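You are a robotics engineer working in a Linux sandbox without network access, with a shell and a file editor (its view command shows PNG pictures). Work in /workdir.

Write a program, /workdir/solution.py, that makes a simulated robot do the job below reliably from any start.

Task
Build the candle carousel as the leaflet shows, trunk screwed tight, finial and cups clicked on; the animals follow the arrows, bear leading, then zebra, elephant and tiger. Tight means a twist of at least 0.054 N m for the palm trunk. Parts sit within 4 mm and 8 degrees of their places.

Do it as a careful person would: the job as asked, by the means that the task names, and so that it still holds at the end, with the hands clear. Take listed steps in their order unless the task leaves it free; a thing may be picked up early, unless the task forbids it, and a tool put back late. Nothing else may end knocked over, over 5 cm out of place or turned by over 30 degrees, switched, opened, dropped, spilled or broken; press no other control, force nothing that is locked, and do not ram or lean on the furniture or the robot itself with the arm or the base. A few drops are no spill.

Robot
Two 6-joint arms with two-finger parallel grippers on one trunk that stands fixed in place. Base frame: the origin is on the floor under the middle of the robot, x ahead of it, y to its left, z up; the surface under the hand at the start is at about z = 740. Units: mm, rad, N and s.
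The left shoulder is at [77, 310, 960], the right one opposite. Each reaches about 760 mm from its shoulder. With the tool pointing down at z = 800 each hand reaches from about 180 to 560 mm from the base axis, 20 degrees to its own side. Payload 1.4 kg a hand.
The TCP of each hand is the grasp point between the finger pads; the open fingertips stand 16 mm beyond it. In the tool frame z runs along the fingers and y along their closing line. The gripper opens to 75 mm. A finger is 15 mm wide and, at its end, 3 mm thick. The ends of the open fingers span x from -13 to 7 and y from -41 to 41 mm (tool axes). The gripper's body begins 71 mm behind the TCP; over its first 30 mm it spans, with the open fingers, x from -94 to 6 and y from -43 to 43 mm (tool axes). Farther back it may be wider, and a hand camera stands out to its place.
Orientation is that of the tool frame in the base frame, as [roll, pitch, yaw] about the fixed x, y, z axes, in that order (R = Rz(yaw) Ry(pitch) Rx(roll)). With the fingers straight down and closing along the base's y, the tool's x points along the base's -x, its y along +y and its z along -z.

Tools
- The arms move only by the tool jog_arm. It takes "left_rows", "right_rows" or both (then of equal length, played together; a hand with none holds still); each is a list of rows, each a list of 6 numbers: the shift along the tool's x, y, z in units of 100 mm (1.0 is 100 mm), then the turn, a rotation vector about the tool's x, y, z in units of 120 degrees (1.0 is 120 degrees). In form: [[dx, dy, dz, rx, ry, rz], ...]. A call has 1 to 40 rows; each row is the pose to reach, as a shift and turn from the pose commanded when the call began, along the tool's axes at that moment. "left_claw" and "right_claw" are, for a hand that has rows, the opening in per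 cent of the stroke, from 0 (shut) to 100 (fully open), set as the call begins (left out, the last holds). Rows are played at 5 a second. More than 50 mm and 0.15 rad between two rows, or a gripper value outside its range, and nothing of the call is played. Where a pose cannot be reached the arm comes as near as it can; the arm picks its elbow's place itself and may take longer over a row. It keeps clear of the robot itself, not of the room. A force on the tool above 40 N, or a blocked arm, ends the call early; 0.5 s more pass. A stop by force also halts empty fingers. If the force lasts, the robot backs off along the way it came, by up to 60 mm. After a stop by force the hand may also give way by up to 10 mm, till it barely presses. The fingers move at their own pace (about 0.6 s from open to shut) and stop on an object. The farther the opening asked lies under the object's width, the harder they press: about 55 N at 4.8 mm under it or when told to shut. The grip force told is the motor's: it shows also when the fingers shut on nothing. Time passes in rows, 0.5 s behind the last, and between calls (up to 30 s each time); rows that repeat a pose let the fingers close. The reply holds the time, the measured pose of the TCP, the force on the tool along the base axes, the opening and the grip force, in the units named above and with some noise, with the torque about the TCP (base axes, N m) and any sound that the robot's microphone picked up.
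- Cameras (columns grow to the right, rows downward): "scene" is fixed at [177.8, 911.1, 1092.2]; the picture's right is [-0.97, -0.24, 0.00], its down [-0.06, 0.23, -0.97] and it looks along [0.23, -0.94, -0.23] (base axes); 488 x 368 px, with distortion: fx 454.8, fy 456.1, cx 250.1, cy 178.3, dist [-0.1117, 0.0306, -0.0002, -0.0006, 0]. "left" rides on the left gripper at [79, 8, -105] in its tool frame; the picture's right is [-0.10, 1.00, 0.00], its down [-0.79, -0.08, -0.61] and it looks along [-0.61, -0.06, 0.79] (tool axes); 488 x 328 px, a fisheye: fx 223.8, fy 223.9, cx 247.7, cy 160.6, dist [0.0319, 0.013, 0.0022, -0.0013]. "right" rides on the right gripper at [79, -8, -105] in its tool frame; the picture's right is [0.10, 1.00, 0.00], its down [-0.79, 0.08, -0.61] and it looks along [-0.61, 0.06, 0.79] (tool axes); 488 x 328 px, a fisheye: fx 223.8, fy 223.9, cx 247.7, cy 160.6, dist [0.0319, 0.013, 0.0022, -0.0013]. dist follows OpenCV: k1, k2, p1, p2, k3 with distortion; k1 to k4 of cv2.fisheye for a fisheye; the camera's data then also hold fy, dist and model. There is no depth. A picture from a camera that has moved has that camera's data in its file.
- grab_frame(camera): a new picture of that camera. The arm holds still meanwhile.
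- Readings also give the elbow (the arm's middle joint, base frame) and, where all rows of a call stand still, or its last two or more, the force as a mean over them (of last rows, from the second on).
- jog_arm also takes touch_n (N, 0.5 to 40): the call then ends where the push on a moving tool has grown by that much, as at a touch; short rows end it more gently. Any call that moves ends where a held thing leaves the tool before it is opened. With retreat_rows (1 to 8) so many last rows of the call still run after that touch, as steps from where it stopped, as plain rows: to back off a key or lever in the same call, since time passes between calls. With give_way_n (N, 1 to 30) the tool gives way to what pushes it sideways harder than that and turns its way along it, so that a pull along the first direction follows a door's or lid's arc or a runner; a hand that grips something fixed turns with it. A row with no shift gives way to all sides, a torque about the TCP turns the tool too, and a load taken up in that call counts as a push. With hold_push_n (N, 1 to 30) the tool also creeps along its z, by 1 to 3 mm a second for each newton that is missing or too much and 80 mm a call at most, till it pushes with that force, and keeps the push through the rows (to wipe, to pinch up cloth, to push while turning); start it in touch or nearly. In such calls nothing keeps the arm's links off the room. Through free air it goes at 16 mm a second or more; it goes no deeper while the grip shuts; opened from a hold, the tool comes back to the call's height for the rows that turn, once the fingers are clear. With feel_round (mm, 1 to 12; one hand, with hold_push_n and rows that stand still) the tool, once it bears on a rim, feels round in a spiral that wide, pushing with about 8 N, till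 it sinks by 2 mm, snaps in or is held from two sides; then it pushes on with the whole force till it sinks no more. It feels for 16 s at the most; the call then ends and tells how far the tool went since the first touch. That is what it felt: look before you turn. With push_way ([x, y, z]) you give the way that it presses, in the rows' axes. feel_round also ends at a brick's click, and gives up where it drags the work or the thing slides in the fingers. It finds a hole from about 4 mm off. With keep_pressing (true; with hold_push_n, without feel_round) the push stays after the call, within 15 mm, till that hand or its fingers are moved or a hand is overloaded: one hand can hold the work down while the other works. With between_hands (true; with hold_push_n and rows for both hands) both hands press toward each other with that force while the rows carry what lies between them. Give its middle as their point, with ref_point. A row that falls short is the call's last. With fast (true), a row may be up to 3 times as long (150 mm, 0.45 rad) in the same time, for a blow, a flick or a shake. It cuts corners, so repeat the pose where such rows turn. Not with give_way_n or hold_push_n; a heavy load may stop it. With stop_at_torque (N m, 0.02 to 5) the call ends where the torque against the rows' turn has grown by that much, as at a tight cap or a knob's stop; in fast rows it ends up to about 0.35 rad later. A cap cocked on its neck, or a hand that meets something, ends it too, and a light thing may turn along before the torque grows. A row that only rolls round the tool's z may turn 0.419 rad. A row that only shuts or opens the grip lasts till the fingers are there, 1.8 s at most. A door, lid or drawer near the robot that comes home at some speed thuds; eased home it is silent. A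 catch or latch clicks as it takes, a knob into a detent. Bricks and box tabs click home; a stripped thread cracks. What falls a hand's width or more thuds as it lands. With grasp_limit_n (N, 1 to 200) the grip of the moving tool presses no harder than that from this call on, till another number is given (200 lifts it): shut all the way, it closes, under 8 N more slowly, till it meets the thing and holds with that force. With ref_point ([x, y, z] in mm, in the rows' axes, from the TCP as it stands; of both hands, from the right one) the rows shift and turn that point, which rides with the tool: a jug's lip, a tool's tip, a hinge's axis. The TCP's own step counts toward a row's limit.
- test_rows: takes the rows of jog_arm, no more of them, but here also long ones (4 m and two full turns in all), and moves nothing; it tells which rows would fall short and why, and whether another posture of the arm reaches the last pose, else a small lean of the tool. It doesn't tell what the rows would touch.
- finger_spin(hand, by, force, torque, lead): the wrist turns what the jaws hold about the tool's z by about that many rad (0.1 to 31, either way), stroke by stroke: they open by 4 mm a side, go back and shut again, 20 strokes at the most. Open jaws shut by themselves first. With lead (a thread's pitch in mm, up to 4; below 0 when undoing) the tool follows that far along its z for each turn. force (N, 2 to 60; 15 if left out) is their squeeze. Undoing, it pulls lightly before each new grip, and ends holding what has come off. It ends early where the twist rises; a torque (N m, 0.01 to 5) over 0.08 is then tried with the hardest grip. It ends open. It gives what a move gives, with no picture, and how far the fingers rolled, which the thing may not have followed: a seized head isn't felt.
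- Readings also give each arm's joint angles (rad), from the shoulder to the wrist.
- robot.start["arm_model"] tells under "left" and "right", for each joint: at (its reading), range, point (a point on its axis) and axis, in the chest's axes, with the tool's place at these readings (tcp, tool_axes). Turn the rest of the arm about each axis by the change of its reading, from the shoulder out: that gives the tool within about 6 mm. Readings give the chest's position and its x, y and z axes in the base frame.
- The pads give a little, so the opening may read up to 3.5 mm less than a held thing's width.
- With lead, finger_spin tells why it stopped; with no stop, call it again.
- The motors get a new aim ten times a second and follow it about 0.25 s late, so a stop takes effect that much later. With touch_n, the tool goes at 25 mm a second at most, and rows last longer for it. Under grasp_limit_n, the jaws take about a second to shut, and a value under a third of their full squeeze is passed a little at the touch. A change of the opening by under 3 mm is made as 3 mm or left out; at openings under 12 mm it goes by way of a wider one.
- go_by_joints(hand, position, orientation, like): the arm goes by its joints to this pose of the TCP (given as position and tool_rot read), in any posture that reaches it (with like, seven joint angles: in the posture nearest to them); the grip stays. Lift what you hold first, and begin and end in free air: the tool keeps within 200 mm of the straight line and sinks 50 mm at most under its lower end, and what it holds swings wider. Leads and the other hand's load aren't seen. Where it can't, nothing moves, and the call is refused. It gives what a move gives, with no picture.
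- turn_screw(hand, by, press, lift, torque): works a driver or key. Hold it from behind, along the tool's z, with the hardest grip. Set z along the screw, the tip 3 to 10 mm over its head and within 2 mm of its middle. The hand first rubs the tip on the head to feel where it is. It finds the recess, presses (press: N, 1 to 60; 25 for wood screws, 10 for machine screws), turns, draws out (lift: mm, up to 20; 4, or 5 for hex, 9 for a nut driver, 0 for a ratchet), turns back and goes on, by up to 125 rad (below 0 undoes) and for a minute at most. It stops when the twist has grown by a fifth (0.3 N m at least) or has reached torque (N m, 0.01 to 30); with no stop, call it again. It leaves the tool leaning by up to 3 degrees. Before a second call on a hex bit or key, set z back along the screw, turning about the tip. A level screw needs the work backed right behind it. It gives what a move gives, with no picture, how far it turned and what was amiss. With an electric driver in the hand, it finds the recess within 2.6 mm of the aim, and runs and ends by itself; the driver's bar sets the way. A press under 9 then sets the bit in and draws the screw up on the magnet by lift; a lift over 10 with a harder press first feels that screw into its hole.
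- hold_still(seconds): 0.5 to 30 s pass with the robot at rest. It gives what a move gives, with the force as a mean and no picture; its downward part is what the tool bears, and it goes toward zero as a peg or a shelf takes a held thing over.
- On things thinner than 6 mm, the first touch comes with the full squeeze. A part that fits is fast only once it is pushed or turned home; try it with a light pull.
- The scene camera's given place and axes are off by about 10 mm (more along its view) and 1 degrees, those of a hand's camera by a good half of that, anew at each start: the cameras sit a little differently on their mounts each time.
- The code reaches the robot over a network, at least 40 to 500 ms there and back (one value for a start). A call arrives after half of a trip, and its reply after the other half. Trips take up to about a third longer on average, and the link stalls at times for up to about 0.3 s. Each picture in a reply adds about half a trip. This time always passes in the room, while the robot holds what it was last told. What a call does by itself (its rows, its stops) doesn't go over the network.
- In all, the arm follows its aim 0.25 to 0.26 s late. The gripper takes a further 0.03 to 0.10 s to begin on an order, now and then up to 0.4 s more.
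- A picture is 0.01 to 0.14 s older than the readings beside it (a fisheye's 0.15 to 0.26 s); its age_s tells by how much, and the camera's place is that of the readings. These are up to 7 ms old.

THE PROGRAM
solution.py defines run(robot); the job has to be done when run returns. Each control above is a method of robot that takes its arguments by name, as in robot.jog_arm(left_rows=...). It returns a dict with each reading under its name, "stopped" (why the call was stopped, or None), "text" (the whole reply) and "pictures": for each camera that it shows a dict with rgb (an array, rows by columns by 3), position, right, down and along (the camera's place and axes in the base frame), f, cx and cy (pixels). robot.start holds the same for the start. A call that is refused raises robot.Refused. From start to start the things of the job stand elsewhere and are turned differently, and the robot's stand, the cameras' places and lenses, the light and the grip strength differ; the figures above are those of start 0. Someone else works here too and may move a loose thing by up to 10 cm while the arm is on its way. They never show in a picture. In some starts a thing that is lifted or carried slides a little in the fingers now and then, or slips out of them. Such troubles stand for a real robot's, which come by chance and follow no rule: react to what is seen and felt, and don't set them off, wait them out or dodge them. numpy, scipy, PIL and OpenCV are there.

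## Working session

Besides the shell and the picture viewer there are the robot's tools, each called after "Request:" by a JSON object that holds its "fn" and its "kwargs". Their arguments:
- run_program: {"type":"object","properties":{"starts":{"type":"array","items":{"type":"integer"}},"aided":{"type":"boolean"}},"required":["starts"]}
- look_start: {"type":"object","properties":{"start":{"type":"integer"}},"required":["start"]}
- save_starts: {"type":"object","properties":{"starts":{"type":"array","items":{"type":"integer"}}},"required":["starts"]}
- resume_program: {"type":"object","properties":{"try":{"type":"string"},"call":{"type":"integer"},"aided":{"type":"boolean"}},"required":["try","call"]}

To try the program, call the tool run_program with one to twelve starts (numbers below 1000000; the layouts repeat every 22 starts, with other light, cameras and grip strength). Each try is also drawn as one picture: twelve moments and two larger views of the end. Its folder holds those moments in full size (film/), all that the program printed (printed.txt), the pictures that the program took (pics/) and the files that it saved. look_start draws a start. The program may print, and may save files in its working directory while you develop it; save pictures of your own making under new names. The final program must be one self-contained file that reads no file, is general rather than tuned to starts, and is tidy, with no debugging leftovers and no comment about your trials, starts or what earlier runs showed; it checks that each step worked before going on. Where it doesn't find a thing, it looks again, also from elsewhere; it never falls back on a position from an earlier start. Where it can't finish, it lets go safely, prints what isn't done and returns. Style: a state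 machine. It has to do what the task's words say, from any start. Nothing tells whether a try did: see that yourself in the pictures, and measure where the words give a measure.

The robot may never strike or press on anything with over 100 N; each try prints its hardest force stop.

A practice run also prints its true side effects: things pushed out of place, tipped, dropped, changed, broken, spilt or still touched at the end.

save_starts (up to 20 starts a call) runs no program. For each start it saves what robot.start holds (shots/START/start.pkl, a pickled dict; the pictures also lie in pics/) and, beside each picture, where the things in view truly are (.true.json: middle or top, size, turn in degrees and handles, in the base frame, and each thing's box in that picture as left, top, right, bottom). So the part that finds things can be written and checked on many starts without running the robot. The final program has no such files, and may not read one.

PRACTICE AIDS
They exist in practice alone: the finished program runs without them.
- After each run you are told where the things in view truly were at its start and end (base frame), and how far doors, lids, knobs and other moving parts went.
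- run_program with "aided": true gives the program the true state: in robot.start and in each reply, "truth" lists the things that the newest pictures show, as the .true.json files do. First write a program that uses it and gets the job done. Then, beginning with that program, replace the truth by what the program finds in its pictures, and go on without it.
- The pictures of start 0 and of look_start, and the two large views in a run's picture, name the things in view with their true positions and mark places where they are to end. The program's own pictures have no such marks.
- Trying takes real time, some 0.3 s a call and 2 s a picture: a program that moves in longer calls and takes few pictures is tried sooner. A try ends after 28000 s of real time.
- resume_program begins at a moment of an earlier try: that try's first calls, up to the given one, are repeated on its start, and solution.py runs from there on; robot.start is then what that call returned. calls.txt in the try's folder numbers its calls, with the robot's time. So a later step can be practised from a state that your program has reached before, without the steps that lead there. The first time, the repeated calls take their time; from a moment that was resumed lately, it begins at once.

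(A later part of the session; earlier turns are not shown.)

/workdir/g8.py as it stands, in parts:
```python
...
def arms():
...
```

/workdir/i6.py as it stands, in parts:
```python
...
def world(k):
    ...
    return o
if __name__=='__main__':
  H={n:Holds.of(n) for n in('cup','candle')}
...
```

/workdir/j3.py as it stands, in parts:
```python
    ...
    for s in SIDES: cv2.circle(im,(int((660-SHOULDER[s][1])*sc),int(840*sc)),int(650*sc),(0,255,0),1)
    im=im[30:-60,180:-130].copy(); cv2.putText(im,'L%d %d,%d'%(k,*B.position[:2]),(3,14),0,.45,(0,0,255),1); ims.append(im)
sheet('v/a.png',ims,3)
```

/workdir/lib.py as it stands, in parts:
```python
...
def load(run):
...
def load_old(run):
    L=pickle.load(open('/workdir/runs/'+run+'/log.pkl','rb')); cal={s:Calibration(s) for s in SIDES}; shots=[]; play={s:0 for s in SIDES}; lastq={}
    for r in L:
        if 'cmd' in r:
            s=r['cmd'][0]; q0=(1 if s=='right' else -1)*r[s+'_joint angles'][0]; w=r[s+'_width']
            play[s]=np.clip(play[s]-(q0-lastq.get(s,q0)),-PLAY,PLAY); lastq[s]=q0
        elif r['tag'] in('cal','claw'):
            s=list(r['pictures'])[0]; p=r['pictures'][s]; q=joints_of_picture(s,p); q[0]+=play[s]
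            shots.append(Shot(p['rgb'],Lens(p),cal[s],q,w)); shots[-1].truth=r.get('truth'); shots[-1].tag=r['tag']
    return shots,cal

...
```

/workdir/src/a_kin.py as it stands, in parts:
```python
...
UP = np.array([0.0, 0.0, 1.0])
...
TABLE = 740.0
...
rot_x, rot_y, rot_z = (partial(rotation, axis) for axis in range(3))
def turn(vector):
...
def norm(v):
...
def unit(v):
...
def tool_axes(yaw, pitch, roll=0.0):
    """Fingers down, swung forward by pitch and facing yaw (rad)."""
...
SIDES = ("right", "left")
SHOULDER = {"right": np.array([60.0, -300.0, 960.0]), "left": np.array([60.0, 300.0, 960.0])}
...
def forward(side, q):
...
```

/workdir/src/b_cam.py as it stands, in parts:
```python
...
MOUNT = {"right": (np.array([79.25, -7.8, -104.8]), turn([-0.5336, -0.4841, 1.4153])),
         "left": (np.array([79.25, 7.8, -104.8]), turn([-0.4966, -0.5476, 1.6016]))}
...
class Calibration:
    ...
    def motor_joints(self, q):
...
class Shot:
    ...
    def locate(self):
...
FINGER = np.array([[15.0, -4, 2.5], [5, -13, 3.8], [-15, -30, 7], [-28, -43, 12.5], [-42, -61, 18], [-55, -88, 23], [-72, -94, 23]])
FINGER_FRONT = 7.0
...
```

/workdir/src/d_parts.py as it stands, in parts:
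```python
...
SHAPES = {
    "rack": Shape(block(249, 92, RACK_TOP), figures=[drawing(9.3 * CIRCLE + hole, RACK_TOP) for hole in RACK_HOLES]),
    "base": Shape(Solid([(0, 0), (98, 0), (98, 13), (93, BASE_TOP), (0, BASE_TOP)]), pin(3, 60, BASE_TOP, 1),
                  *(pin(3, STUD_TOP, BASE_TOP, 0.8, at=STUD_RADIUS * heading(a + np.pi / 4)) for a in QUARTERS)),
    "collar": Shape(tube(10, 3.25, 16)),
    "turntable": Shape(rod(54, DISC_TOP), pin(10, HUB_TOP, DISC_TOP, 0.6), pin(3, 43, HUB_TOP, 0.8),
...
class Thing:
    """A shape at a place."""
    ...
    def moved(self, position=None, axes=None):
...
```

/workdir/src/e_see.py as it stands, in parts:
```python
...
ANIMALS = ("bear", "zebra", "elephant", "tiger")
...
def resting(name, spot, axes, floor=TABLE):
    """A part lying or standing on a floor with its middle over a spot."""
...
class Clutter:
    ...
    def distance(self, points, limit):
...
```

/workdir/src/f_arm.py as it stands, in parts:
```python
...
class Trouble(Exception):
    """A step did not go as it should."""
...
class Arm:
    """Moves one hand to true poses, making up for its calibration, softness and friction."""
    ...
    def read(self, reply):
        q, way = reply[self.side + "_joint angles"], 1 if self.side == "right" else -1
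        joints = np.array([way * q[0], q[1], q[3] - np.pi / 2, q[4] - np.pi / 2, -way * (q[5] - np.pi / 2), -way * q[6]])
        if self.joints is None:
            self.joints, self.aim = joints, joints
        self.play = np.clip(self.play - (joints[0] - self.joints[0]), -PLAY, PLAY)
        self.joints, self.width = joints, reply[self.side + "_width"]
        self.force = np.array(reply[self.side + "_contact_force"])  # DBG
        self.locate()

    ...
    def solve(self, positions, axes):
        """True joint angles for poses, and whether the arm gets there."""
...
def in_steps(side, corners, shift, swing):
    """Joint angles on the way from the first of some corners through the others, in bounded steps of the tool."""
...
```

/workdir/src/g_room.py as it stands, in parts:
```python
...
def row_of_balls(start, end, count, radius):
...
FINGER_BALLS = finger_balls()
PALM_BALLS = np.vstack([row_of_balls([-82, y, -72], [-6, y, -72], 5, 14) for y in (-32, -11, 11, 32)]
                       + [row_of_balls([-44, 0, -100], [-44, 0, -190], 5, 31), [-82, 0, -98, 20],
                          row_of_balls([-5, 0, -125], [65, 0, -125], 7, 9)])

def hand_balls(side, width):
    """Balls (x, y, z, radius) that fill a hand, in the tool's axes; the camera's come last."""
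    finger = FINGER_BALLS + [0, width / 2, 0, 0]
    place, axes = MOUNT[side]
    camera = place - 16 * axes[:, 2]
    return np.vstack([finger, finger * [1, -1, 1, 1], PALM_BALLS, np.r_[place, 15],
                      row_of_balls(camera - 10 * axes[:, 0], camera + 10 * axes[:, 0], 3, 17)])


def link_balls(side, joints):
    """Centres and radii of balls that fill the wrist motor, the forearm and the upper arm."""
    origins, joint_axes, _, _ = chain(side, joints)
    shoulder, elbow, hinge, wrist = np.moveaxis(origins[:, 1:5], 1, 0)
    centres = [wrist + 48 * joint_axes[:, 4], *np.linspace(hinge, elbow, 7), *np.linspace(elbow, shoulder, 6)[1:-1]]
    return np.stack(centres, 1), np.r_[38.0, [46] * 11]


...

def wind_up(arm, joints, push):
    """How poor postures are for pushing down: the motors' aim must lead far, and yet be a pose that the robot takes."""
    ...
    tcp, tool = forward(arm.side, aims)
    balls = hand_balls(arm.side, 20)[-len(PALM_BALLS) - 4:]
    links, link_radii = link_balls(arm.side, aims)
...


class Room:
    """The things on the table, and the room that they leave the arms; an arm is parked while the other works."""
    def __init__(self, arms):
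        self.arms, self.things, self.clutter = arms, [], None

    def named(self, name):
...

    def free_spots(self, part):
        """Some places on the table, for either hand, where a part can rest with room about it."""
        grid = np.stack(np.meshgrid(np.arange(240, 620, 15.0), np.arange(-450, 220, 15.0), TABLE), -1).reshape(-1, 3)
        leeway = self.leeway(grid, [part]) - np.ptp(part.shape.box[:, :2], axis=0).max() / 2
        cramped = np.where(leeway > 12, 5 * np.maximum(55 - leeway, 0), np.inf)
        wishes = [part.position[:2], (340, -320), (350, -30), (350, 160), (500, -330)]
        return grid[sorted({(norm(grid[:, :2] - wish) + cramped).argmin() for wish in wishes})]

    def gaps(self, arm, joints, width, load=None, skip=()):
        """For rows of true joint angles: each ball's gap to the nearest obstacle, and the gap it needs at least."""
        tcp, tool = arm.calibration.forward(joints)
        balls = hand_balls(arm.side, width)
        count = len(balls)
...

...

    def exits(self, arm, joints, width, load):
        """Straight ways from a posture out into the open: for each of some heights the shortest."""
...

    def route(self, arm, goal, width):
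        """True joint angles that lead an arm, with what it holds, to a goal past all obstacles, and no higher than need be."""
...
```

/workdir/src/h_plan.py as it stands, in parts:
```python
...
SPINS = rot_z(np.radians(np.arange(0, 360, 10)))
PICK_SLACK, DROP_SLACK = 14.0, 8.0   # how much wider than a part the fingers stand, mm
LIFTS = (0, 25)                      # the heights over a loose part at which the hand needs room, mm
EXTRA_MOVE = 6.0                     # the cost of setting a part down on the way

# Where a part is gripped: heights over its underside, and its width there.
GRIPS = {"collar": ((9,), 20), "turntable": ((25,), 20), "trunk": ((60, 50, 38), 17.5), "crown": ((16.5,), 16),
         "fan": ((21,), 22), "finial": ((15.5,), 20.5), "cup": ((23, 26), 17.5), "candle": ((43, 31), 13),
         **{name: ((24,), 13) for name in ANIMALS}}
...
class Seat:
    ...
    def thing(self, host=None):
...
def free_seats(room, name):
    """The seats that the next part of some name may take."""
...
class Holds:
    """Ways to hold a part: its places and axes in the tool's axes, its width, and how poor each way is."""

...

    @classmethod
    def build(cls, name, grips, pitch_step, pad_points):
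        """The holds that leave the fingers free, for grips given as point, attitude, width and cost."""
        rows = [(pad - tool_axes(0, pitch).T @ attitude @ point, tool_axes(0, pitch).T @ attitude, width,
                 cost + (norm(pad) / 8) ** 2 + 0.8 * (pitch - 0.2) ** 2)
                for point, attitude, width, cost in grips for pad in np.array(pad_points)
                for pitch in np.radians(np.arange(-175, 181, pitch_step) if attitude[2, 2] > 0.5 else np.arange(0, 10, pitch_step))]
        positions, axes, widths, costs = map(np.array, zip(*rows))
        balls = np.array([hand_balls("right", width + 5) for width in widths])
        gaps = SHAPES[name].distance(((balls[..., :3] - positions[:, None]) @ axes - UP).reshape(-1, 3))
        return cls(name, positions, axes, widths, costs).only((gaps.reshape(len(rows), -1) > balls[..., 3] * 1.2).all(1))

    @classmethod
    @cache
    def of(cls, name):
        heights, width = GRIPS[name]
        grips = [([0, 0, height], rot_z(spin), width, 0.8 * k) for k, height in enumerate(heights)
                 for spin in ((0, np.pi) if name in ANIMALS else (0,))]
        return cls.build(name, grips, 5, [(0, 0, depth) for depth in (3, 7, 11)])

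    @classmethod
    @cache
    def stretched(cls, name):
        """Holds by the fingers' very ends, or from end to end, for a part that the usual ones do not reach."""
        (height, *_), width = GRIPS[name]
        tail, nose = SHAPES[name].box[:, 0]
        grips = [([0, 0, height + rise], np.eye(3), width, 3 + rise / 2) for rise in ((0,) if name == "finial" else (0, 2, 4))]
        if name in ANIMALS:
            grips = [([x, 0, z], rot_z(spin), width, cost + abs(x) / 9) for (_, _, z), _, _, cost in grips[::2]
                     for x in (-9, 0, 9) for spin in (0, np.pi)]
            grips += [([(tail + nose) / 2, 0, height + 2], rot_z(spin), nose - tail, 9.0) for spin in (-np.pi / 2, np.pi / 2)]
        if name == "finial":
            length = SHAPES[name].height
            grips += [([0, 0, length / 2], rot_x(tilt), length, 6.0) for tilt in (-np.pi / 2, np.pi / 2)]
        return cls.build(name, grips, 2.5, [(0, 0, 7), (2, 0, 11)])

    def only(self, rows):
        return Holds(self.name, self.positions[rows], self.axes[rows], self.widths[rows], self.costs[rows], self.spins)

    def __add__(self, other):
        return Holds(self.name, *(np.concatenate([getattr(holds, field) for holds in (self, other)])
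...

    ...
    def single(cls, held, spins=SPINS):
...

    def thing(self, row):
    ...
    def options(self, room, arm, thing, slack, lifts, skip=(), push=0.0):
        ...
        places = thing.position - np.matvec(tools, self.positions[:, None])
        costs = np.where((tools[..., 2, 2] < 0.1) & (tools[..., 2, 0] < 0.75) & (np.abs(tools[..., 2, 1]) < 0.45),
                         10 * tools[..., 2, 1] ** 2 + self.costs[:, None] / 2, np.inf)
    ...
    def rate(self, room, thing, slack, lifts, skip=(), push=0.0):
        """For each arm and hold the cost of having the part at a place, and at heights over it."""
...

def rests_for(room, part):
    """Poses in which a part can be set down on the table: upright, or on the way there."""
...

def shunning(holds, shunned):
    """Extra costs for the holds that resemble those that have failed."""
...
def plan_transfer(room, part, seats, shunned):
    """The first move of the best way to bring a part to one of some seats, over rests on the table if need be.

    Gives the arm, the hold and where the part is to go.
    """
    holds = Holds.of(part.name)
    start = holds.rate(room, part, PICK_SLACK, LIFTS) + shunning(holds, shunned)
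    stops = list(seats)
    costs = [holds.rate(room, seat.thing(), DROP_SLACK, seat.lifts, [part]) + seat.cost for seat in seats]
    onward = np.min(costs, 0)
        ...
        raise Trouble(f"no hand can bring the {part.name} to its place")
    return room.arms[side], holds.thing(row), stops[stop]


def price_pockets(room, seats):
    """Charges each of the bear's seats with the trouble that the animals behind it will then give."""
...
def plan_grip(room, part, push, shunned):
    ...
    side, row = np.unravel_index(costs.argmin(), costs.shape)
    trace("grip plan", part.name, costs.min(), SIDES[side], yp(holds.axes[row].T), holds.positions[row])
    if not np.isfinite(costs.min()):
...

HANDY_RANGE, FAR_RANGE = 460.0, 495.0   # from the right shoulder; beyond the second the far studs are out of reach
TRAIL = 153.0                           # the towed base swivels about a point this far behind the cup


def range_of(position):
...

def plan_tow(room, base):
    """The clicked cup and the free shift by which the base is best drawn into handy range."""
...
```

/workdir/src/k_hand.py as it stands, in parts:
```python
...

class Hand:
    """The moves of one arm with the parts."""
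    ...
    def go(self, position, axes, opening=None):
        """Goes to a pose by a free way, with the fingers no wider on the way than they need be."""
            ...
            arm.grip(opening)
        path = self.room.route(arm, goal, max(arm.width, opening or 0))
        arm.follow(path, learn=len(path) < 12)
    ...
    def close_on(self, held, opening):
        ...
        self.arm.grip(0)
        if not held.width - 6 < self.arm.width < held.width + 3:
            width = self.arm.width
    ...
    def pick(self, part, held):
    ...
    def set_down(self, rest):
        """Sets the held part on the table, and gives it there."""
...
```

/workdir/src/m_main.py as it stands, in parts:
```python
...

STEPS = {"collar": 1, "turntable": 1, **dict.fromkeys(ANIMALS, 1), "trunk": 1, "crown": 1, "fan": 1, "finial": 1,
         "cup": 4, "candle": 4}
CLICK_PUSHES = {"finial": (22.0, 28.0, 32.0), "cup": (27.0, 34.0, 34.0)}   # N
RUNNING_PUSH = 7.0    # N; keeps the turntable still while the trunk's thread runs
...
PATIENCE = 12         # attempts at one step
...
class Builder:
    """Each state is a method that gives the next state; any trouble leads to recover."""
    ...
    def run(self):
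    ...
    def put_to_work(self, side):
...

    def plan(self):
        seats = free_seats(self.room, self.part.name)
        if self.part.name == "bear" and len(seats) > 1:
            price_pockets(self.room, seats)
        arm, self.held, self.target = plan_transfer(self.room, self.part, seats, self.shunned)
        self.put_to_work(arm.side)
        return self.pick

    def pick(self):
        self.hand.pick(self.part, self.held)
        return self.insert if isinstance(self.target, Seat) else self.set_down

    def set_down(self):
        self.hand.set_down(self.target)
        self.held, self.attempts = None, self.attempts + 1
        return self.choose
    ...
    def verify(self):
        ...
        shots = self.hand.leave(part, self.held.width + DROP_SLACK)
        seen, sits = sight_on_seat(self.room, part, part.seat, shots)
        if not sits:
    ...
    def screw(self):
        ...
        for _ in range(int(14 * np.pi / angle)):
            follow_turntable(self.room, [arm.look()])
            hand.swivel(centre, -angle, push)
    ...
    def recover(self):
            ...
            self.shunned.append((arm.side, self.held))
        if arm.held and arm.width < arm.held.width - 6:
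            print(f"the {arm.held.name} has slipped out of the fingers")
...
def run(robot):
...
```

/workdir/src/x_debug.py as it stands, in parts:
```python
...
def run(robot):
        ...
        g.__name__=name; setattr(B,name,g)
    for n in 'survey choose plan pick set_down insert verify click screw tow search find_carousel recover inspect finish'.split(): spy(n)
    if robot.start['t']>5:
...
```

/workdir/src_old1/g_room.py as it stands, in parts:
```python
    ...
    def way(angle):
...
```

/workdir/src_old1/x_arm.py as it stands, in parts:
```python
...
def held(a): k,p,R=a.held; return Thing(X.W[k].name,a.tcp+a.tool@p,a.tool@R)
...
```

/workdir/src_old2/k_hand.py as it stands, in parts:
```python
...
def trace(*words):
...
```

```bash
cd /workdir && cat > j4.py <<'E'
from lib import *
j=json.load(open('start0/pics/000_scene.json')); im=cv2.imread('shots/0/pics/000_scene.png') if __import__('os').path.exists('shots/0/pics/000_scene.png') else None
st=pickle.load(open('shots/0/start.pkl','rb')); p=st['pictures']['scene']; im=np.ascontiguousarray(p['rgb'][...,::-1])
A=np.array([p['right'],p['down'],p['along']]); K=np.array([[p['f'],0,p['cx']],[0,p['fy'],p['cy']],[0,0,1]])
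sc=5; big=cv2.resize(im,None,fx=sc,fy=sc,interpolation=cv2.INTER_CUBIC); big=(255*(big/255.)**.6).astype(np.uint8)
for s in SIDES:
    R=Rotation.from_euler('xyz',st[s+'_tool_rot']).as_matrix(); b=hand_balls(s,75)[-11:]; P=np.array(st[s+'_position'])+b[:,:3]@R.T; C=(P-p['position'])@A.T
    uv=cv2.projectPoints(C,np.zeros(3),np.zeros(3),K,np.array(p['dist'],float))[0][:,0]
    for (u,v),r,z in zip(uv,b[:,3],C[:,2]): cv2.circle(big,(int((u+.5)*sc),int((v+.5)*sc)),int(r*p['f']/z*sc),(0,255,0),1)
cv2.imwrite('v/a.png',big[:650,700:1950])
E
python3 j4.py
```

```text
(no output)
```

View /workdir/v/a.png

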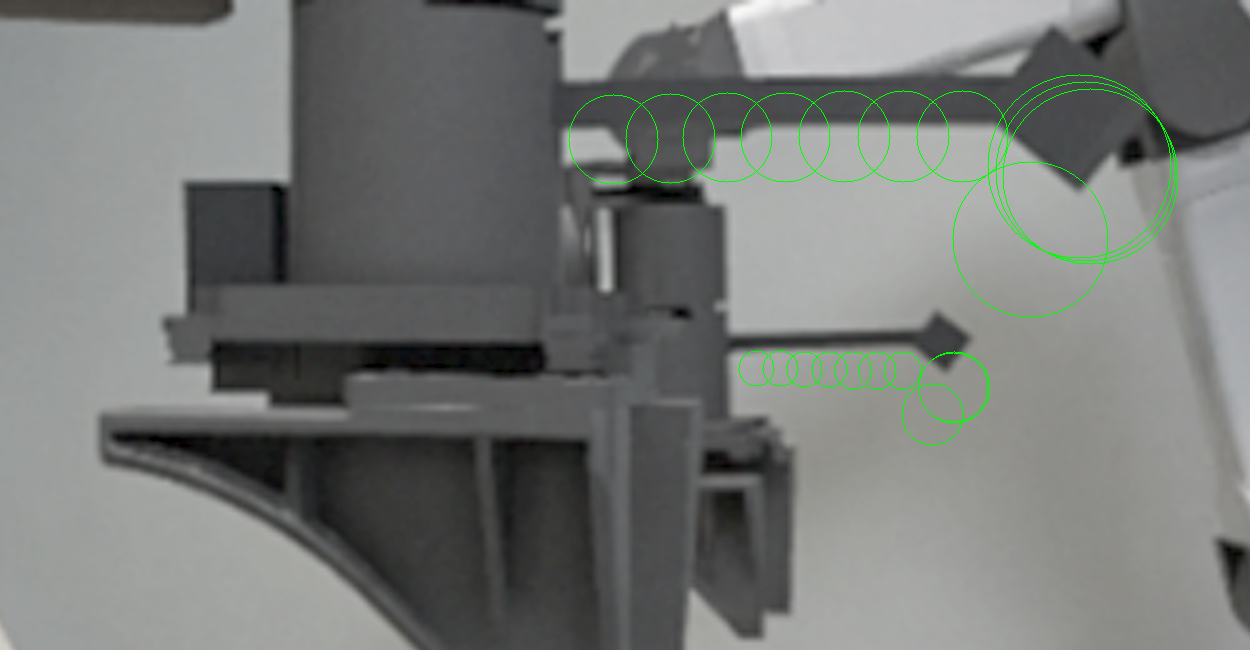

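```bash
cd /workdir && python3 - <<'E'
p='src/g_room.py'; s=open(p).read()
s=s.replace('''row_of_balls([-5, 0, -125], [65, 0, -125], 7, 9)])''','''row_of_balls([-5, 0, -123], [62, 0, -123], 7, 8)])
CAMERA_BALLS = np.array([[0, -4, -9, 15.5], [2, 0, -20, 17], [0, 4, -9, 15.5]])''')
old=s[s.index("    place, axes = MOUNT[side]\n    camera = place - 16"):s.index("def link_balls")]
s=s.replace(old,'''    return np.vstack([finger, finger * [1, -1, 1, 1], PALM_BALLS, CAMERA_BALLS + np.r_[MOUNT[side][0], 0]])


''')
s=s.replace("[-len(PALM_BALLS) - 4:]","[2 * len(FINGER_BALLS):]")
old=s[s.index("    def free_spots"):s.index("    def gaps(")]
s=s.replace(old,'''    def free_spots(self, part):
        """Some handy places on the table where a part can rest with room about it, off the way that the base may be drawn."""
        grid = np.stack(np.meshgrid(np.arange(240, 520, 15.0), np.arange(-450, 220, 15.0), TABLE), -1).reshape(-1, 3)
        base = self.named("base")[0].position
        drawn = base - max(range_of(base) - HANDY_RANGE, 0) * unit((base - SHOULDER["right"]) * [1, 1, 0])
        leeway = np.minimum(self.leeway(grid, [part]), norm(grid - drawn) - 115) - np.ptp(part.shape.box[:, :2], axis=0).max() / 2
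        cramped = np.where(leeway > 12, 5 * np.maximum(55 - leeway, 0), np.inf)
        wishes = [(340, -320), (350, -130), (350, 0), (350, 160), (480, -330)]
        return grid[sorted({(norm(grid[:, :2] - wish) + cramped).argmin() for wish in wishes})]

''')
s=s.replace('''def wind_up(''','''HANDY_RANGE, FAR_RANGE = 460.0, 495.0   # of the base from the right shoulder; beyond the second its far studs are out of reach


def range_of(position):
    return norm((position - SHOULDER["right"])[..., :2])


def wind_up(''').replace("\n\n\nHANDY_RANGE","\nHANDY_RANGE")
open(p,'w').write(s)

p='src/h_plan.py'; s=open(p).read()
old=s[s.index("HANDY_RANGE, FAR_RANGE"):s.index("def plan_tow")]
s=s.replace(old,"")
s=s.replace("EXTRA_MOVE = 6.0                     # the cost of setting a part down on the way\n","""EXTRA_MOVE = 6.0                     # the cost of setting a part down on the way
TRAIL = 153.0                        # the towed base swivels about a point this far behind the cup, mm
""")
old=s[s.index("    @classmethod\n    def build("):s.index("    @classmethod\n    def single(")]
s=s.replace(old,'''    @classmethod
    @cache
    def of(cls, name):
        """The usual holds, square to the part."""
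        heights, width = GRIPS[name]
        rows = [((depth * UP - height * tool_axes(spin, pitch)[2]), tool_axes(spin, pitch).T, width,
                 0.8 * k + (depth / 8) ** 2 + 0.8 * (pitch - 0.2) ** 2)
                for k, height in enumerate(heights) for spin in ((0, np.pi) if name in ANIMALS else (0,))
                for pitch in np.radians(np.arange(-175, 181, 5)) for depth in (3, 7, 11)]
        holds, balls = cls(name, *map(np.array, zip(*rows))), hand_balls("right", width + 5)
        gaps = SHAPES[name].distance(((balls[:, :3] - holds.positions[:, None]) @ holds.axes - UP).reshape(-1, 3))
        return holds.only((gaps.reshape(len(rows), -1) > balls[:, 3] * 1.2).all(1))

    @classmethod
    def stretched(cls, room, part, skip=()):
        """The best holds by the fingers' very ends, askew or from end to end if need be, for a part that is hard to reach."""
        (height, *_), width = GRIPS[part.name]
        yaw, lean, roll = np.radians(np.mgrid[-90:91:6, 7:68:3, -48:49:8].reshape(3, -1))
        tools = tool_axes(yaw, lean) @ rot_z(roll)
        closing, middle = np.abs(tools[:, :, 1] @ part.axes), part.shape.box.mean(0)
        if part.name in ANIMALS:
            grips = [([x, 0, height + 3], np.arccos(closing[:, 1]) / 0.35, abs(x) / 9) for x in (-9, 0, 9)]
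            grips += [([middle[0], 0, height + 2], np.arccos(closing[:, 0]) / 0.2, 0.0)]
        else:
            grips = [([0, 0, height + 3 * (part.name != "finial")], np.arcsin(closing[:, 2]) / 0.6, 0.0)]
            grips += [(middle, np.arccos(closing[:, 2]) / 0.25, 0.0)] * bool(part.axes[2, 2] < 0.9 and part.shape.height < 35)
        skin, rows = np.vstack([solid.skin(2.5) for solid in part.shape.solids if len(solid.edges)]), []
        for point, askew, cost in grips:
            for pad in np.array([(0, 0, 7), (2, 0, 11)]):
                reached = np.any([arm.solve(part.point(point) - tools @ pad, tools)[1] for arm in room.arms], 0)
                for row in np.flatnonzero(reached & (askew < 1)):
                    axes = tools[row].T @ part.axes
                    x, y, z = (pad + (skin - point) @ axes.T).T
                    between = y[(z < 16) & (x < FINGER_FRONT) & (x > np.interp(-z, -FINGER[:, 0], FINGER[:, 1]))]
                    rows.append((pad - axes @ point - [0, (between.min() + between.max()) / 2, 0], axes,
                                 max(width, 3 * np.ceil(np.ptp(between) / 3)),
                                 cost + (norm(pad) / 8) ** 2 + 8 * askew[row] ** 2 + 0.3 * max(np.ptp(between) - width, 0)))
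        if not rows:
            raise Trouble(f"the {part.name} is out of reach")
        holds = cls(part.name, *map(np.array, zip(*rows)), SPINS[:1])
        costs = np.full(len(rows), np.inf)
        for chunk in np.array_split(np.argsort(holds.costs), len(rows) // 1000 + 1):
            if np.isfinite(costs).sum() < 100:
                costs[chunk] = holds.only(chunk).rate(room, part, PICK_SLACK, LIFTS, skip).min(0)
        return holds.only(np.argsort(costs)[:30], SPINS)

    def only(self, rows, spins=None):
        return Holds(self.name, self.positions[rows], self.axes[rows], self.widths[rows], self.costs[rows],
                     self.spins if spins is None else spins)

''')
s=s.replace("(np.abs(tools[..., 2, 1]) < 0.45)","(np.abs(tools[..., 2, 1]) < 0.6)")
old=s[s.index("def rests_for"):s.index("def shunning")]
s=s.replace(old,'''def rests_for(room, part, attitudes=None):
    """Poses in which a part can be set down on the table; unless attitudes are given, upright or on the way there."""
    upright = part.axes[2, 2]
    attitudes = attitudes or [np.eye(3)] + ([] if upright > 0.9 else [part.axes] if upright > -0.7 else [rot_y(np.pi / 2)])
    return [resting(part.name, spot, rot_z(yaw) @ axes) for spot in room.free_spots(part) for axes in attitudes
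            for yaw in (np.arange(7) * 2 * np.pi / 7 if part.name in ANIMALS or axes[2, 2] < 0.9 else [0.0])]


''')
s=s.replace('''    stops = list(seats)
''','''    if start.min() > AWKWARD and part not in room.fetched:
        return plan_fetch(room, part, shunned)
    stops = list(seats)
''')
s=s.replace('''    Gives the arm, the hold and where the part is to go.
''','''    Gives the part, the arm, the hold and where the part is to go.
''')
s=s.replace('''    return room.arms[side], holds.thing(row), stops[stop]
''','''    return part, room.arms[side], holds.thing(row), stops[stop]


def plan_fetch(room, part, shunned, waiting=()):
    """The move that brings a part, as it rests, to a handy spot; or the same for a loose part that is in its way."""
    holds = Holds.stretched(room, part)
    start = holds.rate(room, part, PICK_SLACK, LIFTS) + shunning(holds, shunned)
    if not np.isfinite(start.min()):
        return plan_fetch(room, in_the_way(room, part, waiting), shunned, (*waiting, part))
    rests = rests_for(room, part, [part.axes if abs(part.axes[2, 2]) < 0.9 else np.diag(np.sign([1, *part.axes[[2, 2], 2]]))])
    total = np.array([start + holds.rate(room, rest, DROP_SLACK, LIFTS, [part]) for rest in rests])
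    for stop in np.argsort(total.min((1, 2)))[:8]:
        total[stop] += Holds.of(part.name).rate(room, rests[stop], PICK_SLACK, LIFTS, [part]).min() - 100
    stop, side, row = np.unravel_index(total.argmin(), total.shape)
    trace("fetch", part.name, part.position, total.min() + 100, "start", start[side, row], SIDES[side], "width", holds.widths[row], "hold", holds.costs[row], "->", rests[stop].position)
    if not np.isfinite(total.min()):
        raise Trouble(f"no hand can bring the {part.name} nearer")
    return part, room.arms[side], holds.thing(row), rests[stop]


def in_the_way(room, part, waiting):
    """A loose part that keeps the hands from another; tall ones are moved only if nothing else helps."""
    loose = [thing for thing in room.things if thing.name in STEPS and not thing.seat and thing not in (part, *waiting)]
    for movable in ([thing for thing in loose if thing.shape.height < 50], loose):
        holds = Holds.stretched(room, part, movable)
        if np.isfinite(holds.rate(room, part, PICK_SLACK, LIFTS, movable).min()):
            near = [thing for thing in movable if norm(thing.position - part.position) < 260]
            return max(near, key=lambda thing: holds.only([0]).rate(room, part, PICK_SLACK, LIFTS, set(movable) - {thing}).min())
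    raise Trouble(f"no hand can get at the {part.name}")


def stranded(room):
    """A loose part that the finished palm would make hard to get at, or None."""
    def cost(holds, part):
        return holds.rate(room, part, PICK_SLACK, LIFTS).min()

    base = room.named("base")[0]
    palm = [Thing(name, base.position + height * UP) for name, height in (("trunk", 68), ("crown", 138), ("fan", 160), ("finial", 189))]
    later = Room(room.arms)
    later.things, later.clutter = [thing for thing in room.things if thing.name != "trunk"] + palm, room.clutter
    for part in room.things:
        if part.name in ("crown", "fan", "finial", "cup") and not part.seat and part not in room.fetched:
            if Holds.of(part.name).rate(later, part, PICK_SLACK, LIFTS).min() > AWKWARD - 3:
                before, after = (Holds.stretched(r, part).rate(r, part, PICK_SLACK, LIFTS).min() for r in (room, later))
                if before + 1 < after:
                    return part
    return None
''')
s=s.replace('''    def cost(holds, part):
        return holds.rate(room, part, PICK_SLACK, LIFTS).min()

''','')
s=s.replace("TRAIL = 153.0 ","AWKWARD = 8.0                        # a part that costs more to pick is first brought nearer\nTRAIL = 153.0 ")
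s=s.replace("# Where a part is gripped",'''# The leaflet's steps, and how many parts each takes.
STEPS = {"collar": 1, "turntable": 1, **dict.fromkeys(ANIMALS, 1), "trunk": 1, "crown": 1, "fan": 1, "finial": 1,
         "cup": 4, "candle": 4}

# Where a part is gripped''')
open(p,'w').write(s)

p='src/g_room.py'; s=open(p).read()
s=s.replace("        self.arms, self.things, self.clutter = arms, [], None\n","        self.arms, self.things, self.clutter, self.fetched = arms, [], None, []\n")
open(p,'w').write(s)

p='src/m_main.py'; s=open(p).read()
old=s[s.index("STEPS = {"):s.index("CLICK_PUSHES")]
s=s.replace(old,"")
old=s[s.index("    def plan(self):"):s.index("    def pick(self):")]
s=s.replace(old,'''    def plan(self):
        """Settles the next move; before the palm goes up, parts that it would hem in are brought forward."""
        room, seats = self.room, free_seats(self.room, self.part.name)
        if self.part.name == "bear" and len(seats) > 1:
            price_pockets(room, seats)
        early = self.part.name == "trunk" and self.attempts < PATIENCE / 2 and stranded(room)
        self.part, arm, self.held, self.target = (plan_fetch(room, early, self.shunned) if early
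                                                  else plan_transfer(room, self.part, seats, self.shunned))
        self.put_to_work(arm.side)
        return self.pick

''')
s=s.replace('''        self.hand.set_down(self.target)
        self.held,''','''        self.room.fetched.append(self.hand.set_down(self.target))
        self.held,''')
s=s.replace("if arm.held and arm.width < arm.held.width - 6:","if arm.held and is_empty(arm, arm.held):")
open(p,'w').write(s)

p='src/k_hand.py'; s=open(p).read()
s=s.replace("if not held.width - 6 < self.arm.width < held.width + 3:","if is_empty(self.arm, held) or self.arm.width > held.width + 3:")
s=s.replace('''class Hand:''','''def is_empty(arm, held):
    """Whether the fingers stand too close to have a part between them."""
    return arm.width < GRIPS[held.name][1] - 6


class Hand:''')
open(p,'w').write(s)
E
cat > dry.py <<'E'
# kinematic dry run of the whole state machine, vision stubbed
import lib,sys,time,pickle,traceback
from lib import *
import i6
G=lib.__dict__
class Fake:
    class Refused(Exception): pass
    def __init__(s): s.q={}; s.w={k:75. for k in SIDES}; s.calls=0; s.rows=0; s.looks=0; s.B=None
    def reply(s):
        r=dict(t=1,stopped=None,text='',heard='snap' if s.state=='click' else None)
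        for side in SIDES:
            j=s.q[side]; way=1 if side=='right' else -1
            r[side+'_joint angles']=[way*j[0],j[1],0,j[2]+np.pi/2,j[3]+np.pi/2,-way*j[4]+np.pi/2,-way*j[5]]; r[side+'_width']=s.w[side]; r[side+'_contact_force']=[0,0,0]
        return r
def run_layout(k,verbose=False):
    room=i6.world(k); room.clutter=room.clutter[0]; F=Fake(); F.state=''
    for a in room.arms: F.q[a.side]=a.joints
    F.start=F.reply(); B=Builder(F); out=[]; t0=time.time()
    B.room.things,B.room.clutter=room.things,room.clutter
    for a,b in zip(B.room.arms,room.arms): a.calibration.values=b.calibration.values; a.locate(); a.goal=a.tcp,a.tool
    def follow(a,path,push=0.,learn=True):
        a.goal=a.calibration.forward(path[-1]); q=a.calibration.motor_joints(path[-1]); a.joints=a.aim=F.q[a.side]=q; a.play=0; a.locate(); F.calls+=1; F.rows+=len(path)
        if F.state=='click' and push: B.link.clicks+=1
        g,l=B.room.gaps(a,np.array(path),a.width,None)
        if g.min()<-1 and F.state not in('tow',) and not (F.state in('click','screw','verify') and a.width<30) : out.append('<gap%.0f b%d %s>'%(g.min(),g.min(0).argmin(),F.state))
    def grip(a,o): a.width=F.w[a.side]=max(o,B.held.width-1 if o==0 else 0); F.calls+=1
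    def look(a): F.calls+=1; F.looks+=1; return None
    Arm.follow=follow; Arm.grip=grip; Arm.look=look; Arm.relax=lambda a:None; Arm.anchor=lambda a:None; F.hold_still=lambda **k:F.reply()
    Hand.look_in_hand=lambda *a:None
    G['sight']=lambda room,t,shots:t.moved(); G['sight_on_seat']=lambda room,p,seat,shots:(p,True); G['follow_turntable']=lambda *a:-3.
    def tr(*w):
        if verbose: print('   ',*[('%.2f'%x if isinstance(x,float) else x) for x in w])
        if w[0]=='plan': out.append('%s%s%.0f/%.0f%s'%(w[1][:3],w[6][0].upper(),w[5],w[3],'r' if isinstance(w[-1],tuple) else ''))
        if w[0]=='fetch': out.append('FETCH:%s%s%.0f(w%d h%.0f)'%(w[1][:3],w[6][0].upper(),w[5],w[8],w[10]))
        if w[0]=='grip plan': out.append('[%s%.0f]'%(w[3][0],w[2]))
        if w[0]=='towed': out.append('TOW%s %.1f'%(w[2][:2].astype(int),w[3]))
        if w[0]=='peck' and w[1] in('cup','candle'): out.append('(%s)'%w[2])
    G['trace']=tr; G['print']=lambda *w:out.append('***'+' '.join(map(str,w))+'***')
    def spy(n):
        f=getattr(B,n)
        def g(): F.state=n; return f()
        g.__name__=n; setattr(B,n,g)
    for n in 'choose plan pick set_down insert verify click screw tow search find_carousel recover inspect finish'.split(): spy(n)
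    B.survey=B.choose
    try: B.run()
    except Exception: out.append(traceback.format_exc())
    sys.stdout.write('L%d %.0fs c%d r%d p%d %s\n'%(k,time.time()-t0,F.calls,F.rows,F.looks,' '.join(out))); sys.stdout.flush()
    return B
print=__builtins__.print if hasattr(__builtins__,'print') else __builtins__['print']
if __name__=='__main__':
    for k in sys.argv[1:]: run_layout(int(k.rstrip('v')),k.endswith('v'))
E
export OMP_NUM_THREADS=1 OPENBLAS_NUM_THREADS=1; time python3 dry.py 10 0 1 2 3
```

```text
L10 33s c803 r2752 p267 colR2/3 turR1/1 beaR0/8 zebR0/1 eleL3/4 tigL1/2 truL0/0 croR3/4 fanR2/3 finR3/6 [r1] cupR2/4 ***pick: no way for the right hand*** cupL3/4 (-50/54) [r3] cupR2/4 (49/54) [r3] cupL2/6 (-110/54) [r4] ***click: no way for the right hand*** [r5] ***click: no way for the right hand*** [l5] cupR4/7 <gap-14 b131 plan> (-70/-24) [r4] canL1/1 (-50/54) canR0/1 <gap-14 b131 plan> (39/54) canR1/2 ***insert: no way for the right hand*** canR0/1 ***insert: no way for the right hand*** canR0/1 ***insert: no way for the right hand*** canR0/1 ***insert: no way for the right hand*** canR0/1 ***insert: no way for the right hand*** canR0/1 ***insert: no way for the right hand*** canR0/1 ***insert: no way for the right hand*** canR0/1 ***insert: no way for the right hand*** canR0/1 ***insert: no way for the right hand*** canR0/1 ***insert: no way for the right hand*** canR0/1 ***insert: no way for the right hand*** canR0/1 ***insert: no way for the right hand*** ***not done: candle, candle***
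L0 29s c473 r1666 p160 colR2/3 turR1/1 beaL1/10 zebR4/5 eleL0/1 tigR0/1 truL0/1 croR2/5 fanR2/4 finL4/18r finL2/4 [r1] cupL2/3 (-40/54) [r3] cupR2/4 ***pick: no way for the right hand*** cupR5/7 ***pick: no way for the right hand*** cupL3/7 (0/59) [r3] cupR2/5 (129/-29) [r4] cupL2/13r ***plan: no way for the right hand*** cupL2/13r ***plan: no way for the right hand*** cupL2/13r ***plan: no way for the right hand*** cupL2/13r ***plan: no way for the right hand*** cupL2/13r ***plan: no way for the right hand*** cupL2/13r ***plan: no way for the right hand*** cupL2/13r ***plan: no way for the right hand*** cupL2/13r ***plan: no way for the right hand*** cupL2/13r ***plan: no way for the right hand*** cupL2/13r ***plan: no way for the right hand*** cupL2/13r ***plan: no way for the right hand*** cupL2/13r ***plan: no way for the right hand*** ***finish: no way for the right hand*** ***not done: cup, candle, candle, candle, candle***
L1 16s c691 r2465 p236 colR2/3 turR1/2 beaR1/14 zebR1/1 eleL1/2 FETCH:tigR11(w45 h16) tigR2/3 truL0/1 croR3/6 fanR3/7 finL4/5 [r2] cupL4/6 (-40/55) [r4] cupR2/3 (39/55) [r4] [r2] TOW[-38 -32] 1.0 FETCH:cupL10(w30 h10) cupR2/5 (-91/-40) [r4] cupL3/9 (-91/60) [r5] canL1/1 (-41/60) canR0/1 (28/60) canL1/4 (-81/65) canR1/5 (78/65) ***the carousel is built***
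L2 13s c303 r948 p105 colR2/3 turR1/1 FETCH:beaL2(w15 h2) beaR1/6 zebR0/1 eleR1/1 tigR0/1 truR0/0 croR2/5 fanR2/5 ***plan: no hand can get at the finial*** ***plan: no hand can get at the finial*** ***plan: no hand can get at the finial*** ***plan: no hand can get at the finial*** ***plan: no hand can get at the finial*** ***plan: no hand can get at the finial*** ***plan: no hand can get at the finial*** ***plan: no hand can get at the finial*** ***plan: no hand can get at the finial*** ***plan: no hand can get at the finial*** ***plan: no hand can get at the finial*** ***plan: no hand can get at the finial*** ***not done: finial, cup, cup, cup, cup, candle, candle, candle, candle***
L3 15s c305 r1036 p105 colR2/3 turR1/1 beaL1/14 zebR1/1 eleR1/1 tigL0/8r tigR1/2 truR0/1 croR3/6 fanR3/6 ***plan: no hand can get at the finial*** ***plan: no hand can get at the finial*** ***plan: no hand can get at the finial*** ***plan: no hand can get at the finial*** ***plan: no hand can get at the finial*** ***plan: no hand can get at the finial*** ***plan: no hand can get at the finial*** ***plan: no hand can get at the finial*** ***plan: no hand can get at the finial*** ***plan: no hand can get at the finial*** ***plan: no hand can get at the finial*** ***plan: no hand can get at the finial*** ***not done: finial, cup, cup, cup, cup, candle, candle, candle, candle***
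real	1m48.516s
user	1m46.224s
sys	0m0.720s
```

```bash
cd /workdir && python3 - <<'E'
p='src/g_room.py'; s=open(p).read()
old=s[s.index("    def exits("):]
s=s.replace(old,'''
class Route:
    """A way for an arm, with what it holds, to a goal past all obstacles; the farther from its ends, the more room it keeps."""

    LEVERS = np.array([500, 500, 350, 240, 170, 100])   # mm per rad of each joint

    def __init__(self, room, arm, goal, width):
        self.arm, self.ends = arm, np.array([arm.true_joints, goal])
        self.gaps = partial(room.gaps, arm, width=width, load=arm.held)
        gaps, least = self.gaps(self.ends)
        self.floor = np.minimum(least, gaps - 0.5)
        self.places, self.tools = arm.calibration.forward(self.ends)

    def free_run(self, *corners):
        """The postures along straight joint moves as far as there is room, and whether that is to the end."""
        path = in_steps(self.arm.side, corners, 9, 0.06)
        places, tools = self.arm.calibration.forward(path)
        apart = norm(places[:, None] - self.places) + 70 * norm(norm(tools[:, None] - self.tools))
        need = np.minimum((self.floor + 0.14 * apart[..., None]).min(1), 12)
        free = np.logical_and.accumulate((self.gaps(path)[0] > need).all(1))
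        return path[free], free[-1]

    def over_the_top(self):
        """Straight across, or up, across and down, no higher than need be."""
        near = norm(self.places[1] - self.places[0]) < 130
        for level in TABLE + np.r_[[0] * bool(near), 60:330:30]:
            rises = np.maximum(level - self.places[:, 2], 0)[:, None] * np.linspace(0, 1, 5)[:, None, None] * UP
            joints, reached = self.arm.solve(self.places + rises, self.tools)
            corners = [self.ends[0], *joints[1:, 0], *joints[:0:-1, 1], self.ends[1]]
            if reached[1:][rises[1:, :, 2] > 0].all() and self.free_run(*corners)[1]:
                return corners
        return None

    def by_search(self):
        """Grows a tree of free moves from each end, at random, till the two meet."""
        rng, trees = np.random.default_rng(), [[[end]] for end in self.ends]

        def grow(tree, wish):
            branch = min(tree, key=lambda branch: norm((branch[-1] - wish) * self.LEVERS))
            path, arrived = self.free_run(branch[-1], wish)
            if len(path):
                tree.append(branch + [path[-1 if arrived else len(path) * 3 // 4]])
            return arrived

        for attempt in range(1200):
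            own, other = trees[attempt % 2], trees[1 - attempt % 2]
            place, tool = self.arm.calibration.forward(own[rng.integers(len(own))][-1])
            size, count = rng.choice([25, 60, 140]), len(own)
            wish, reached = self.arm.solve(place + size * (rng.normal(size=3) + 0.6 * UP), turn(rng.normal(size=3) * size / 350) @ tool)
            if reached:
                grow(own, wish)
            if len(own) > count and grow(other, own[-1][-1]):
                return self.shortened(trees[0][-1] + trees[1][-1][-2::-1])
        raise Trouble(f"no way for the {self.arm.side} hand")

    def shortened(self, corners):
        if len(corners) < 3:
            return corners
        skip = next((k for k in range(len(corners) - 1, 1, -1) if self.free_run(corners[0], corners[k])[1]), 1)
        return corners[:1] + self.shortened(corners[skip:])

    def path(self):
        """True joint angles in rows that are the shorter, the less room there is."""
        path = in_steps(self.arm.side, self.over_the_top() or self.by_search(), 5, 0.02)
        places, tools = self.arm.calibration.forward(path)
        steps = np.maximum(norm(np.diff(places, axis=0)), 200 * norm(norm(np.diff(tools, axis=0))))
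        rows = np.cumsum(steps / np.clip(1.8 * self.gaps(path[1:])[0].min(1), 10, 36))
        return path[np.r_[np.flatnonzero(np.diff(np.floor(rows))) + 1, -1]]
''')
open(p,'w').write(s)
p='src/k_hand.py'; s=open(p).read()
s=s.replace("path = self.room.route(arm, goal, max(arm.width, opening or 0))","path = Route(self.room, arm, goal, max(arm.width, opening or 0)).path()")
open(p,'w').write(s)
p='dry.py'; s=open(p).read()
s=s.replace("    def spy(n):","""    def bs(r):
        t=time.time(); c=_bs(r); out.append('~%d/%.0fs'%(len(c),time.time()-t)); return c
    Route.by_search=bs
    def spy(n):""").replace("class Fake:","_bs=Route.by_search\nclass Fake:")
s=s.replace("    G['trace']=tr; G['print']=lambda *w:out.append('***'+' '.join(map(str,w))+'***')","""    def pr(*w):
        m='***'+' '.join(map(str,w))+'***'
        if m not in out[-6:]: out.append(m)
    G['trace']=tr; G['print']=pr""")
open(p,'w').write(s)
E
export OMP_NUM_THREADS=1 OPENBLAS_NUM_THREADS=1; time python3 dry.py 10 0 1
```

```text
L10 23s c630 r1749 p219 colR2/3 turR1/1 beaR0/8 zebR0/1 eleL3/4 ~4/0s <gap-3 b152 pick> ~4/0s tigL1/2 truL0/0 ~4/0s croR3/4 fanR2/3 finR3/6 [r1] cupR2/4 ~4/0s ~3/0s (49/54) [r3] cupL3/4 ~3/0s (-50/54) [r3] ~3/0s cupL2/6 ~3/0s ~4/0s <gap-6 b131 pick> (-110/54) [r4] ~3/0s ~3/0s cupR4/7 ~3/0s ~4/0s (-70/-24) [r4] canL1/1 ~3/0s ~3/0s (-50/54) ~3/0s canR0/1 ~3/0s <gap-14 b131 plan> ~3/0s ~3/0s (39/54) ~3/0s canR1/2 ~4/0s ~3/0s (-70/-19) ~3/0s canL1/4 ~3/0s <gap-7 b131 pick> (69/-35) ~3/0s <gap-14 b131 inspect> ***the carousel is built***
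L0 24s c670 r1916 p228 colR2/3 turR1/1 beaL1/10 zebR4/5 eleL0/1 tigR0/1 truL0/1 croR2/5 fanR2/4 finL4/18r ~4/0s finL2/4 ~4/0s [r1] cupL2/3 (-40/54) [r3] cupR2/4 ~3/0s ~4/0s (39/54) [r3] cupR2/5 ~4/0s ~3/0s (129/-29) [r4] cupL2/13r ~3/0s cupR2/5 ~4/1s (-80/-40) [r4] canL0/1 ~3/0s (-40/54) ~3/0s canR0/1 (29/59) canL1/3 (-90/64) ~3/0s canR2/3 ~4/0s ~3/0s (-80/-20) ~4/0s ~3/0s ***the carousel is built***
L1 20s c691 r1907 p236 colR2/3 turR1/2 beaR1/14 zebR1/1 eleL1/2 FETCH:tigR11(w45 h16) ~3/0s tigR2/3 truL0/1 ~3/0s ~3/0s ~3/0s croR3/6 fanR3/7 finL4/5 [r2] cupL4/6 ~3/0s ~3/0s (-40/55) [r4] ~3/0s cupR2/3 (39/55) [r4] [r2] ~3/0s TOW[-38 -32] 1.0 FETCH:cupL10(w30 h10) ~3/0s ~3/0s ~3/0s cupR2/5 ~4/0s (-91/-40) [r4] cupL3/9 ~3/0s (-91/60) [r5] ~4/1s canL1/1 ~3/0s ~3/0s (-41/60) ~3/0s canR0/1 (28/60) canL1/4 (-81/65) canR1/5 ~4/0s (78/65) ~4/0s ***the carousel is built***
real	1m8.473s
user	1m7.246s
sys	0m0.454s
```

```bash
cd /workdir && python3 - <<'E'
p='dry.py'; s=open(p).read()
s=s.replace("""        if g.min()<-1 and F.state not in('tow',) and not (F.state in('click','screw','verify') and a.width<30) : out.append('<gap%.0f b%d %s>'%(g.min(),g.min(0).argmin(),F.state))""",
"""        g=g[:,(2*len(FINGER_BALLS) if F.state in('click','screw','tow') else 0):]
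        if g.min()<0 and F.state!='tow':
            i,b=np.unravel_index(g.argmin(),g.shape); b+=len(l)-g.shape[1]; hb=hand_balls(a.side,a.width); p,R=a.calibration.forward(path[i]); P=p+R@hb[min(b,len(hb)-1),:3]
            near=min(B.room.things+[B.room.clutter],key=lambda t:t.distance(P[None],99)[0])
            out.append('<gap%.0f b%d row%d/%d %s %s %s>'%(g.min(),b,i,len(path),F.state,'.'.join(f.name for f in traceback.extract_stack()[-4:-1]),getattr(near,'name','clutter')))""")
open(p,'w').write(s)
E
export OMP_NUM_THREADS=1 OPENBLAS_NUM_THREADS=1; time python3 dry.py 10
```

```text
L10 19s c630 r1733 p219 colR2/3 turR1/1 beaR0/8 zebR0/1 eleL3/4 ~4/0s <gap-7 b131 row0/21 pick views.side_views.go clutter> ~5/0s tigL1/2 truL0/0 ~3/0s <gap-14 b131 row21/22 screw put_to_work.park.go clutter> croR3/4 fanR2/3 finR3/6 [r1] cupR2/4 ~3/0s ~4/0s (49/54) [r3] cupL3/4 ~4/0s <gap-1 b131 row0/27 pick views.side_views.go clutter> (-50/54) [r3] ~4/0s <gap-14 b131 row24/25 click put_to_work.park.go clutter> cupL2/6 ~4/0s ~4/0s <gap-6 b131 row0/25 pick views.side_views.go clutter> (-110/54) [r4] ~3/0s <gap-14 b131 row20/21 click put_to_work.park.go clutter> ~3/0s cupR4/7 ~3/0s ~4/1s (-70/-24) [r4] canL1/1 ~3/0s ~3/0s (-50/54) ~3/0s canR0/1 ~3/0s <gap-14 b131 row21/22 plan put_to_work.park.go clutter> ~4/0s ~3/0s (39/54) ~3/0s canR1/2 ~5/0s ~3/0s (-70/-19) ~3/0s canL1/4 ~3/0s <gap-9 b131 row0/23 pick views.side_views.go clutter> (69/-35) ~3/0s <gap-14 b131 row18/19 inspect put_to_work.park.go clutter> ***the carousel is built***
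real	0m21.132s
user	0m19.819s
sys	0m0.195s
```

```bash
cd /workdir && sed -i 's/sc=.6/sc=float(__import__("os").environ.get("SC",.6))/; s/im=im\[30:-60,180:-130\].copy()/im=im[30:-60,180:-130].copy() if sc>.5 else im.copy()/; s/sheet(.v\/a.png.,ims,3)/sheet("v\/a.png",ims,3 if sc>.5 else 5)/' j3.py && SC=0.22 python3 j3.py $(seq 0 21)
```

```text
(no output)
```

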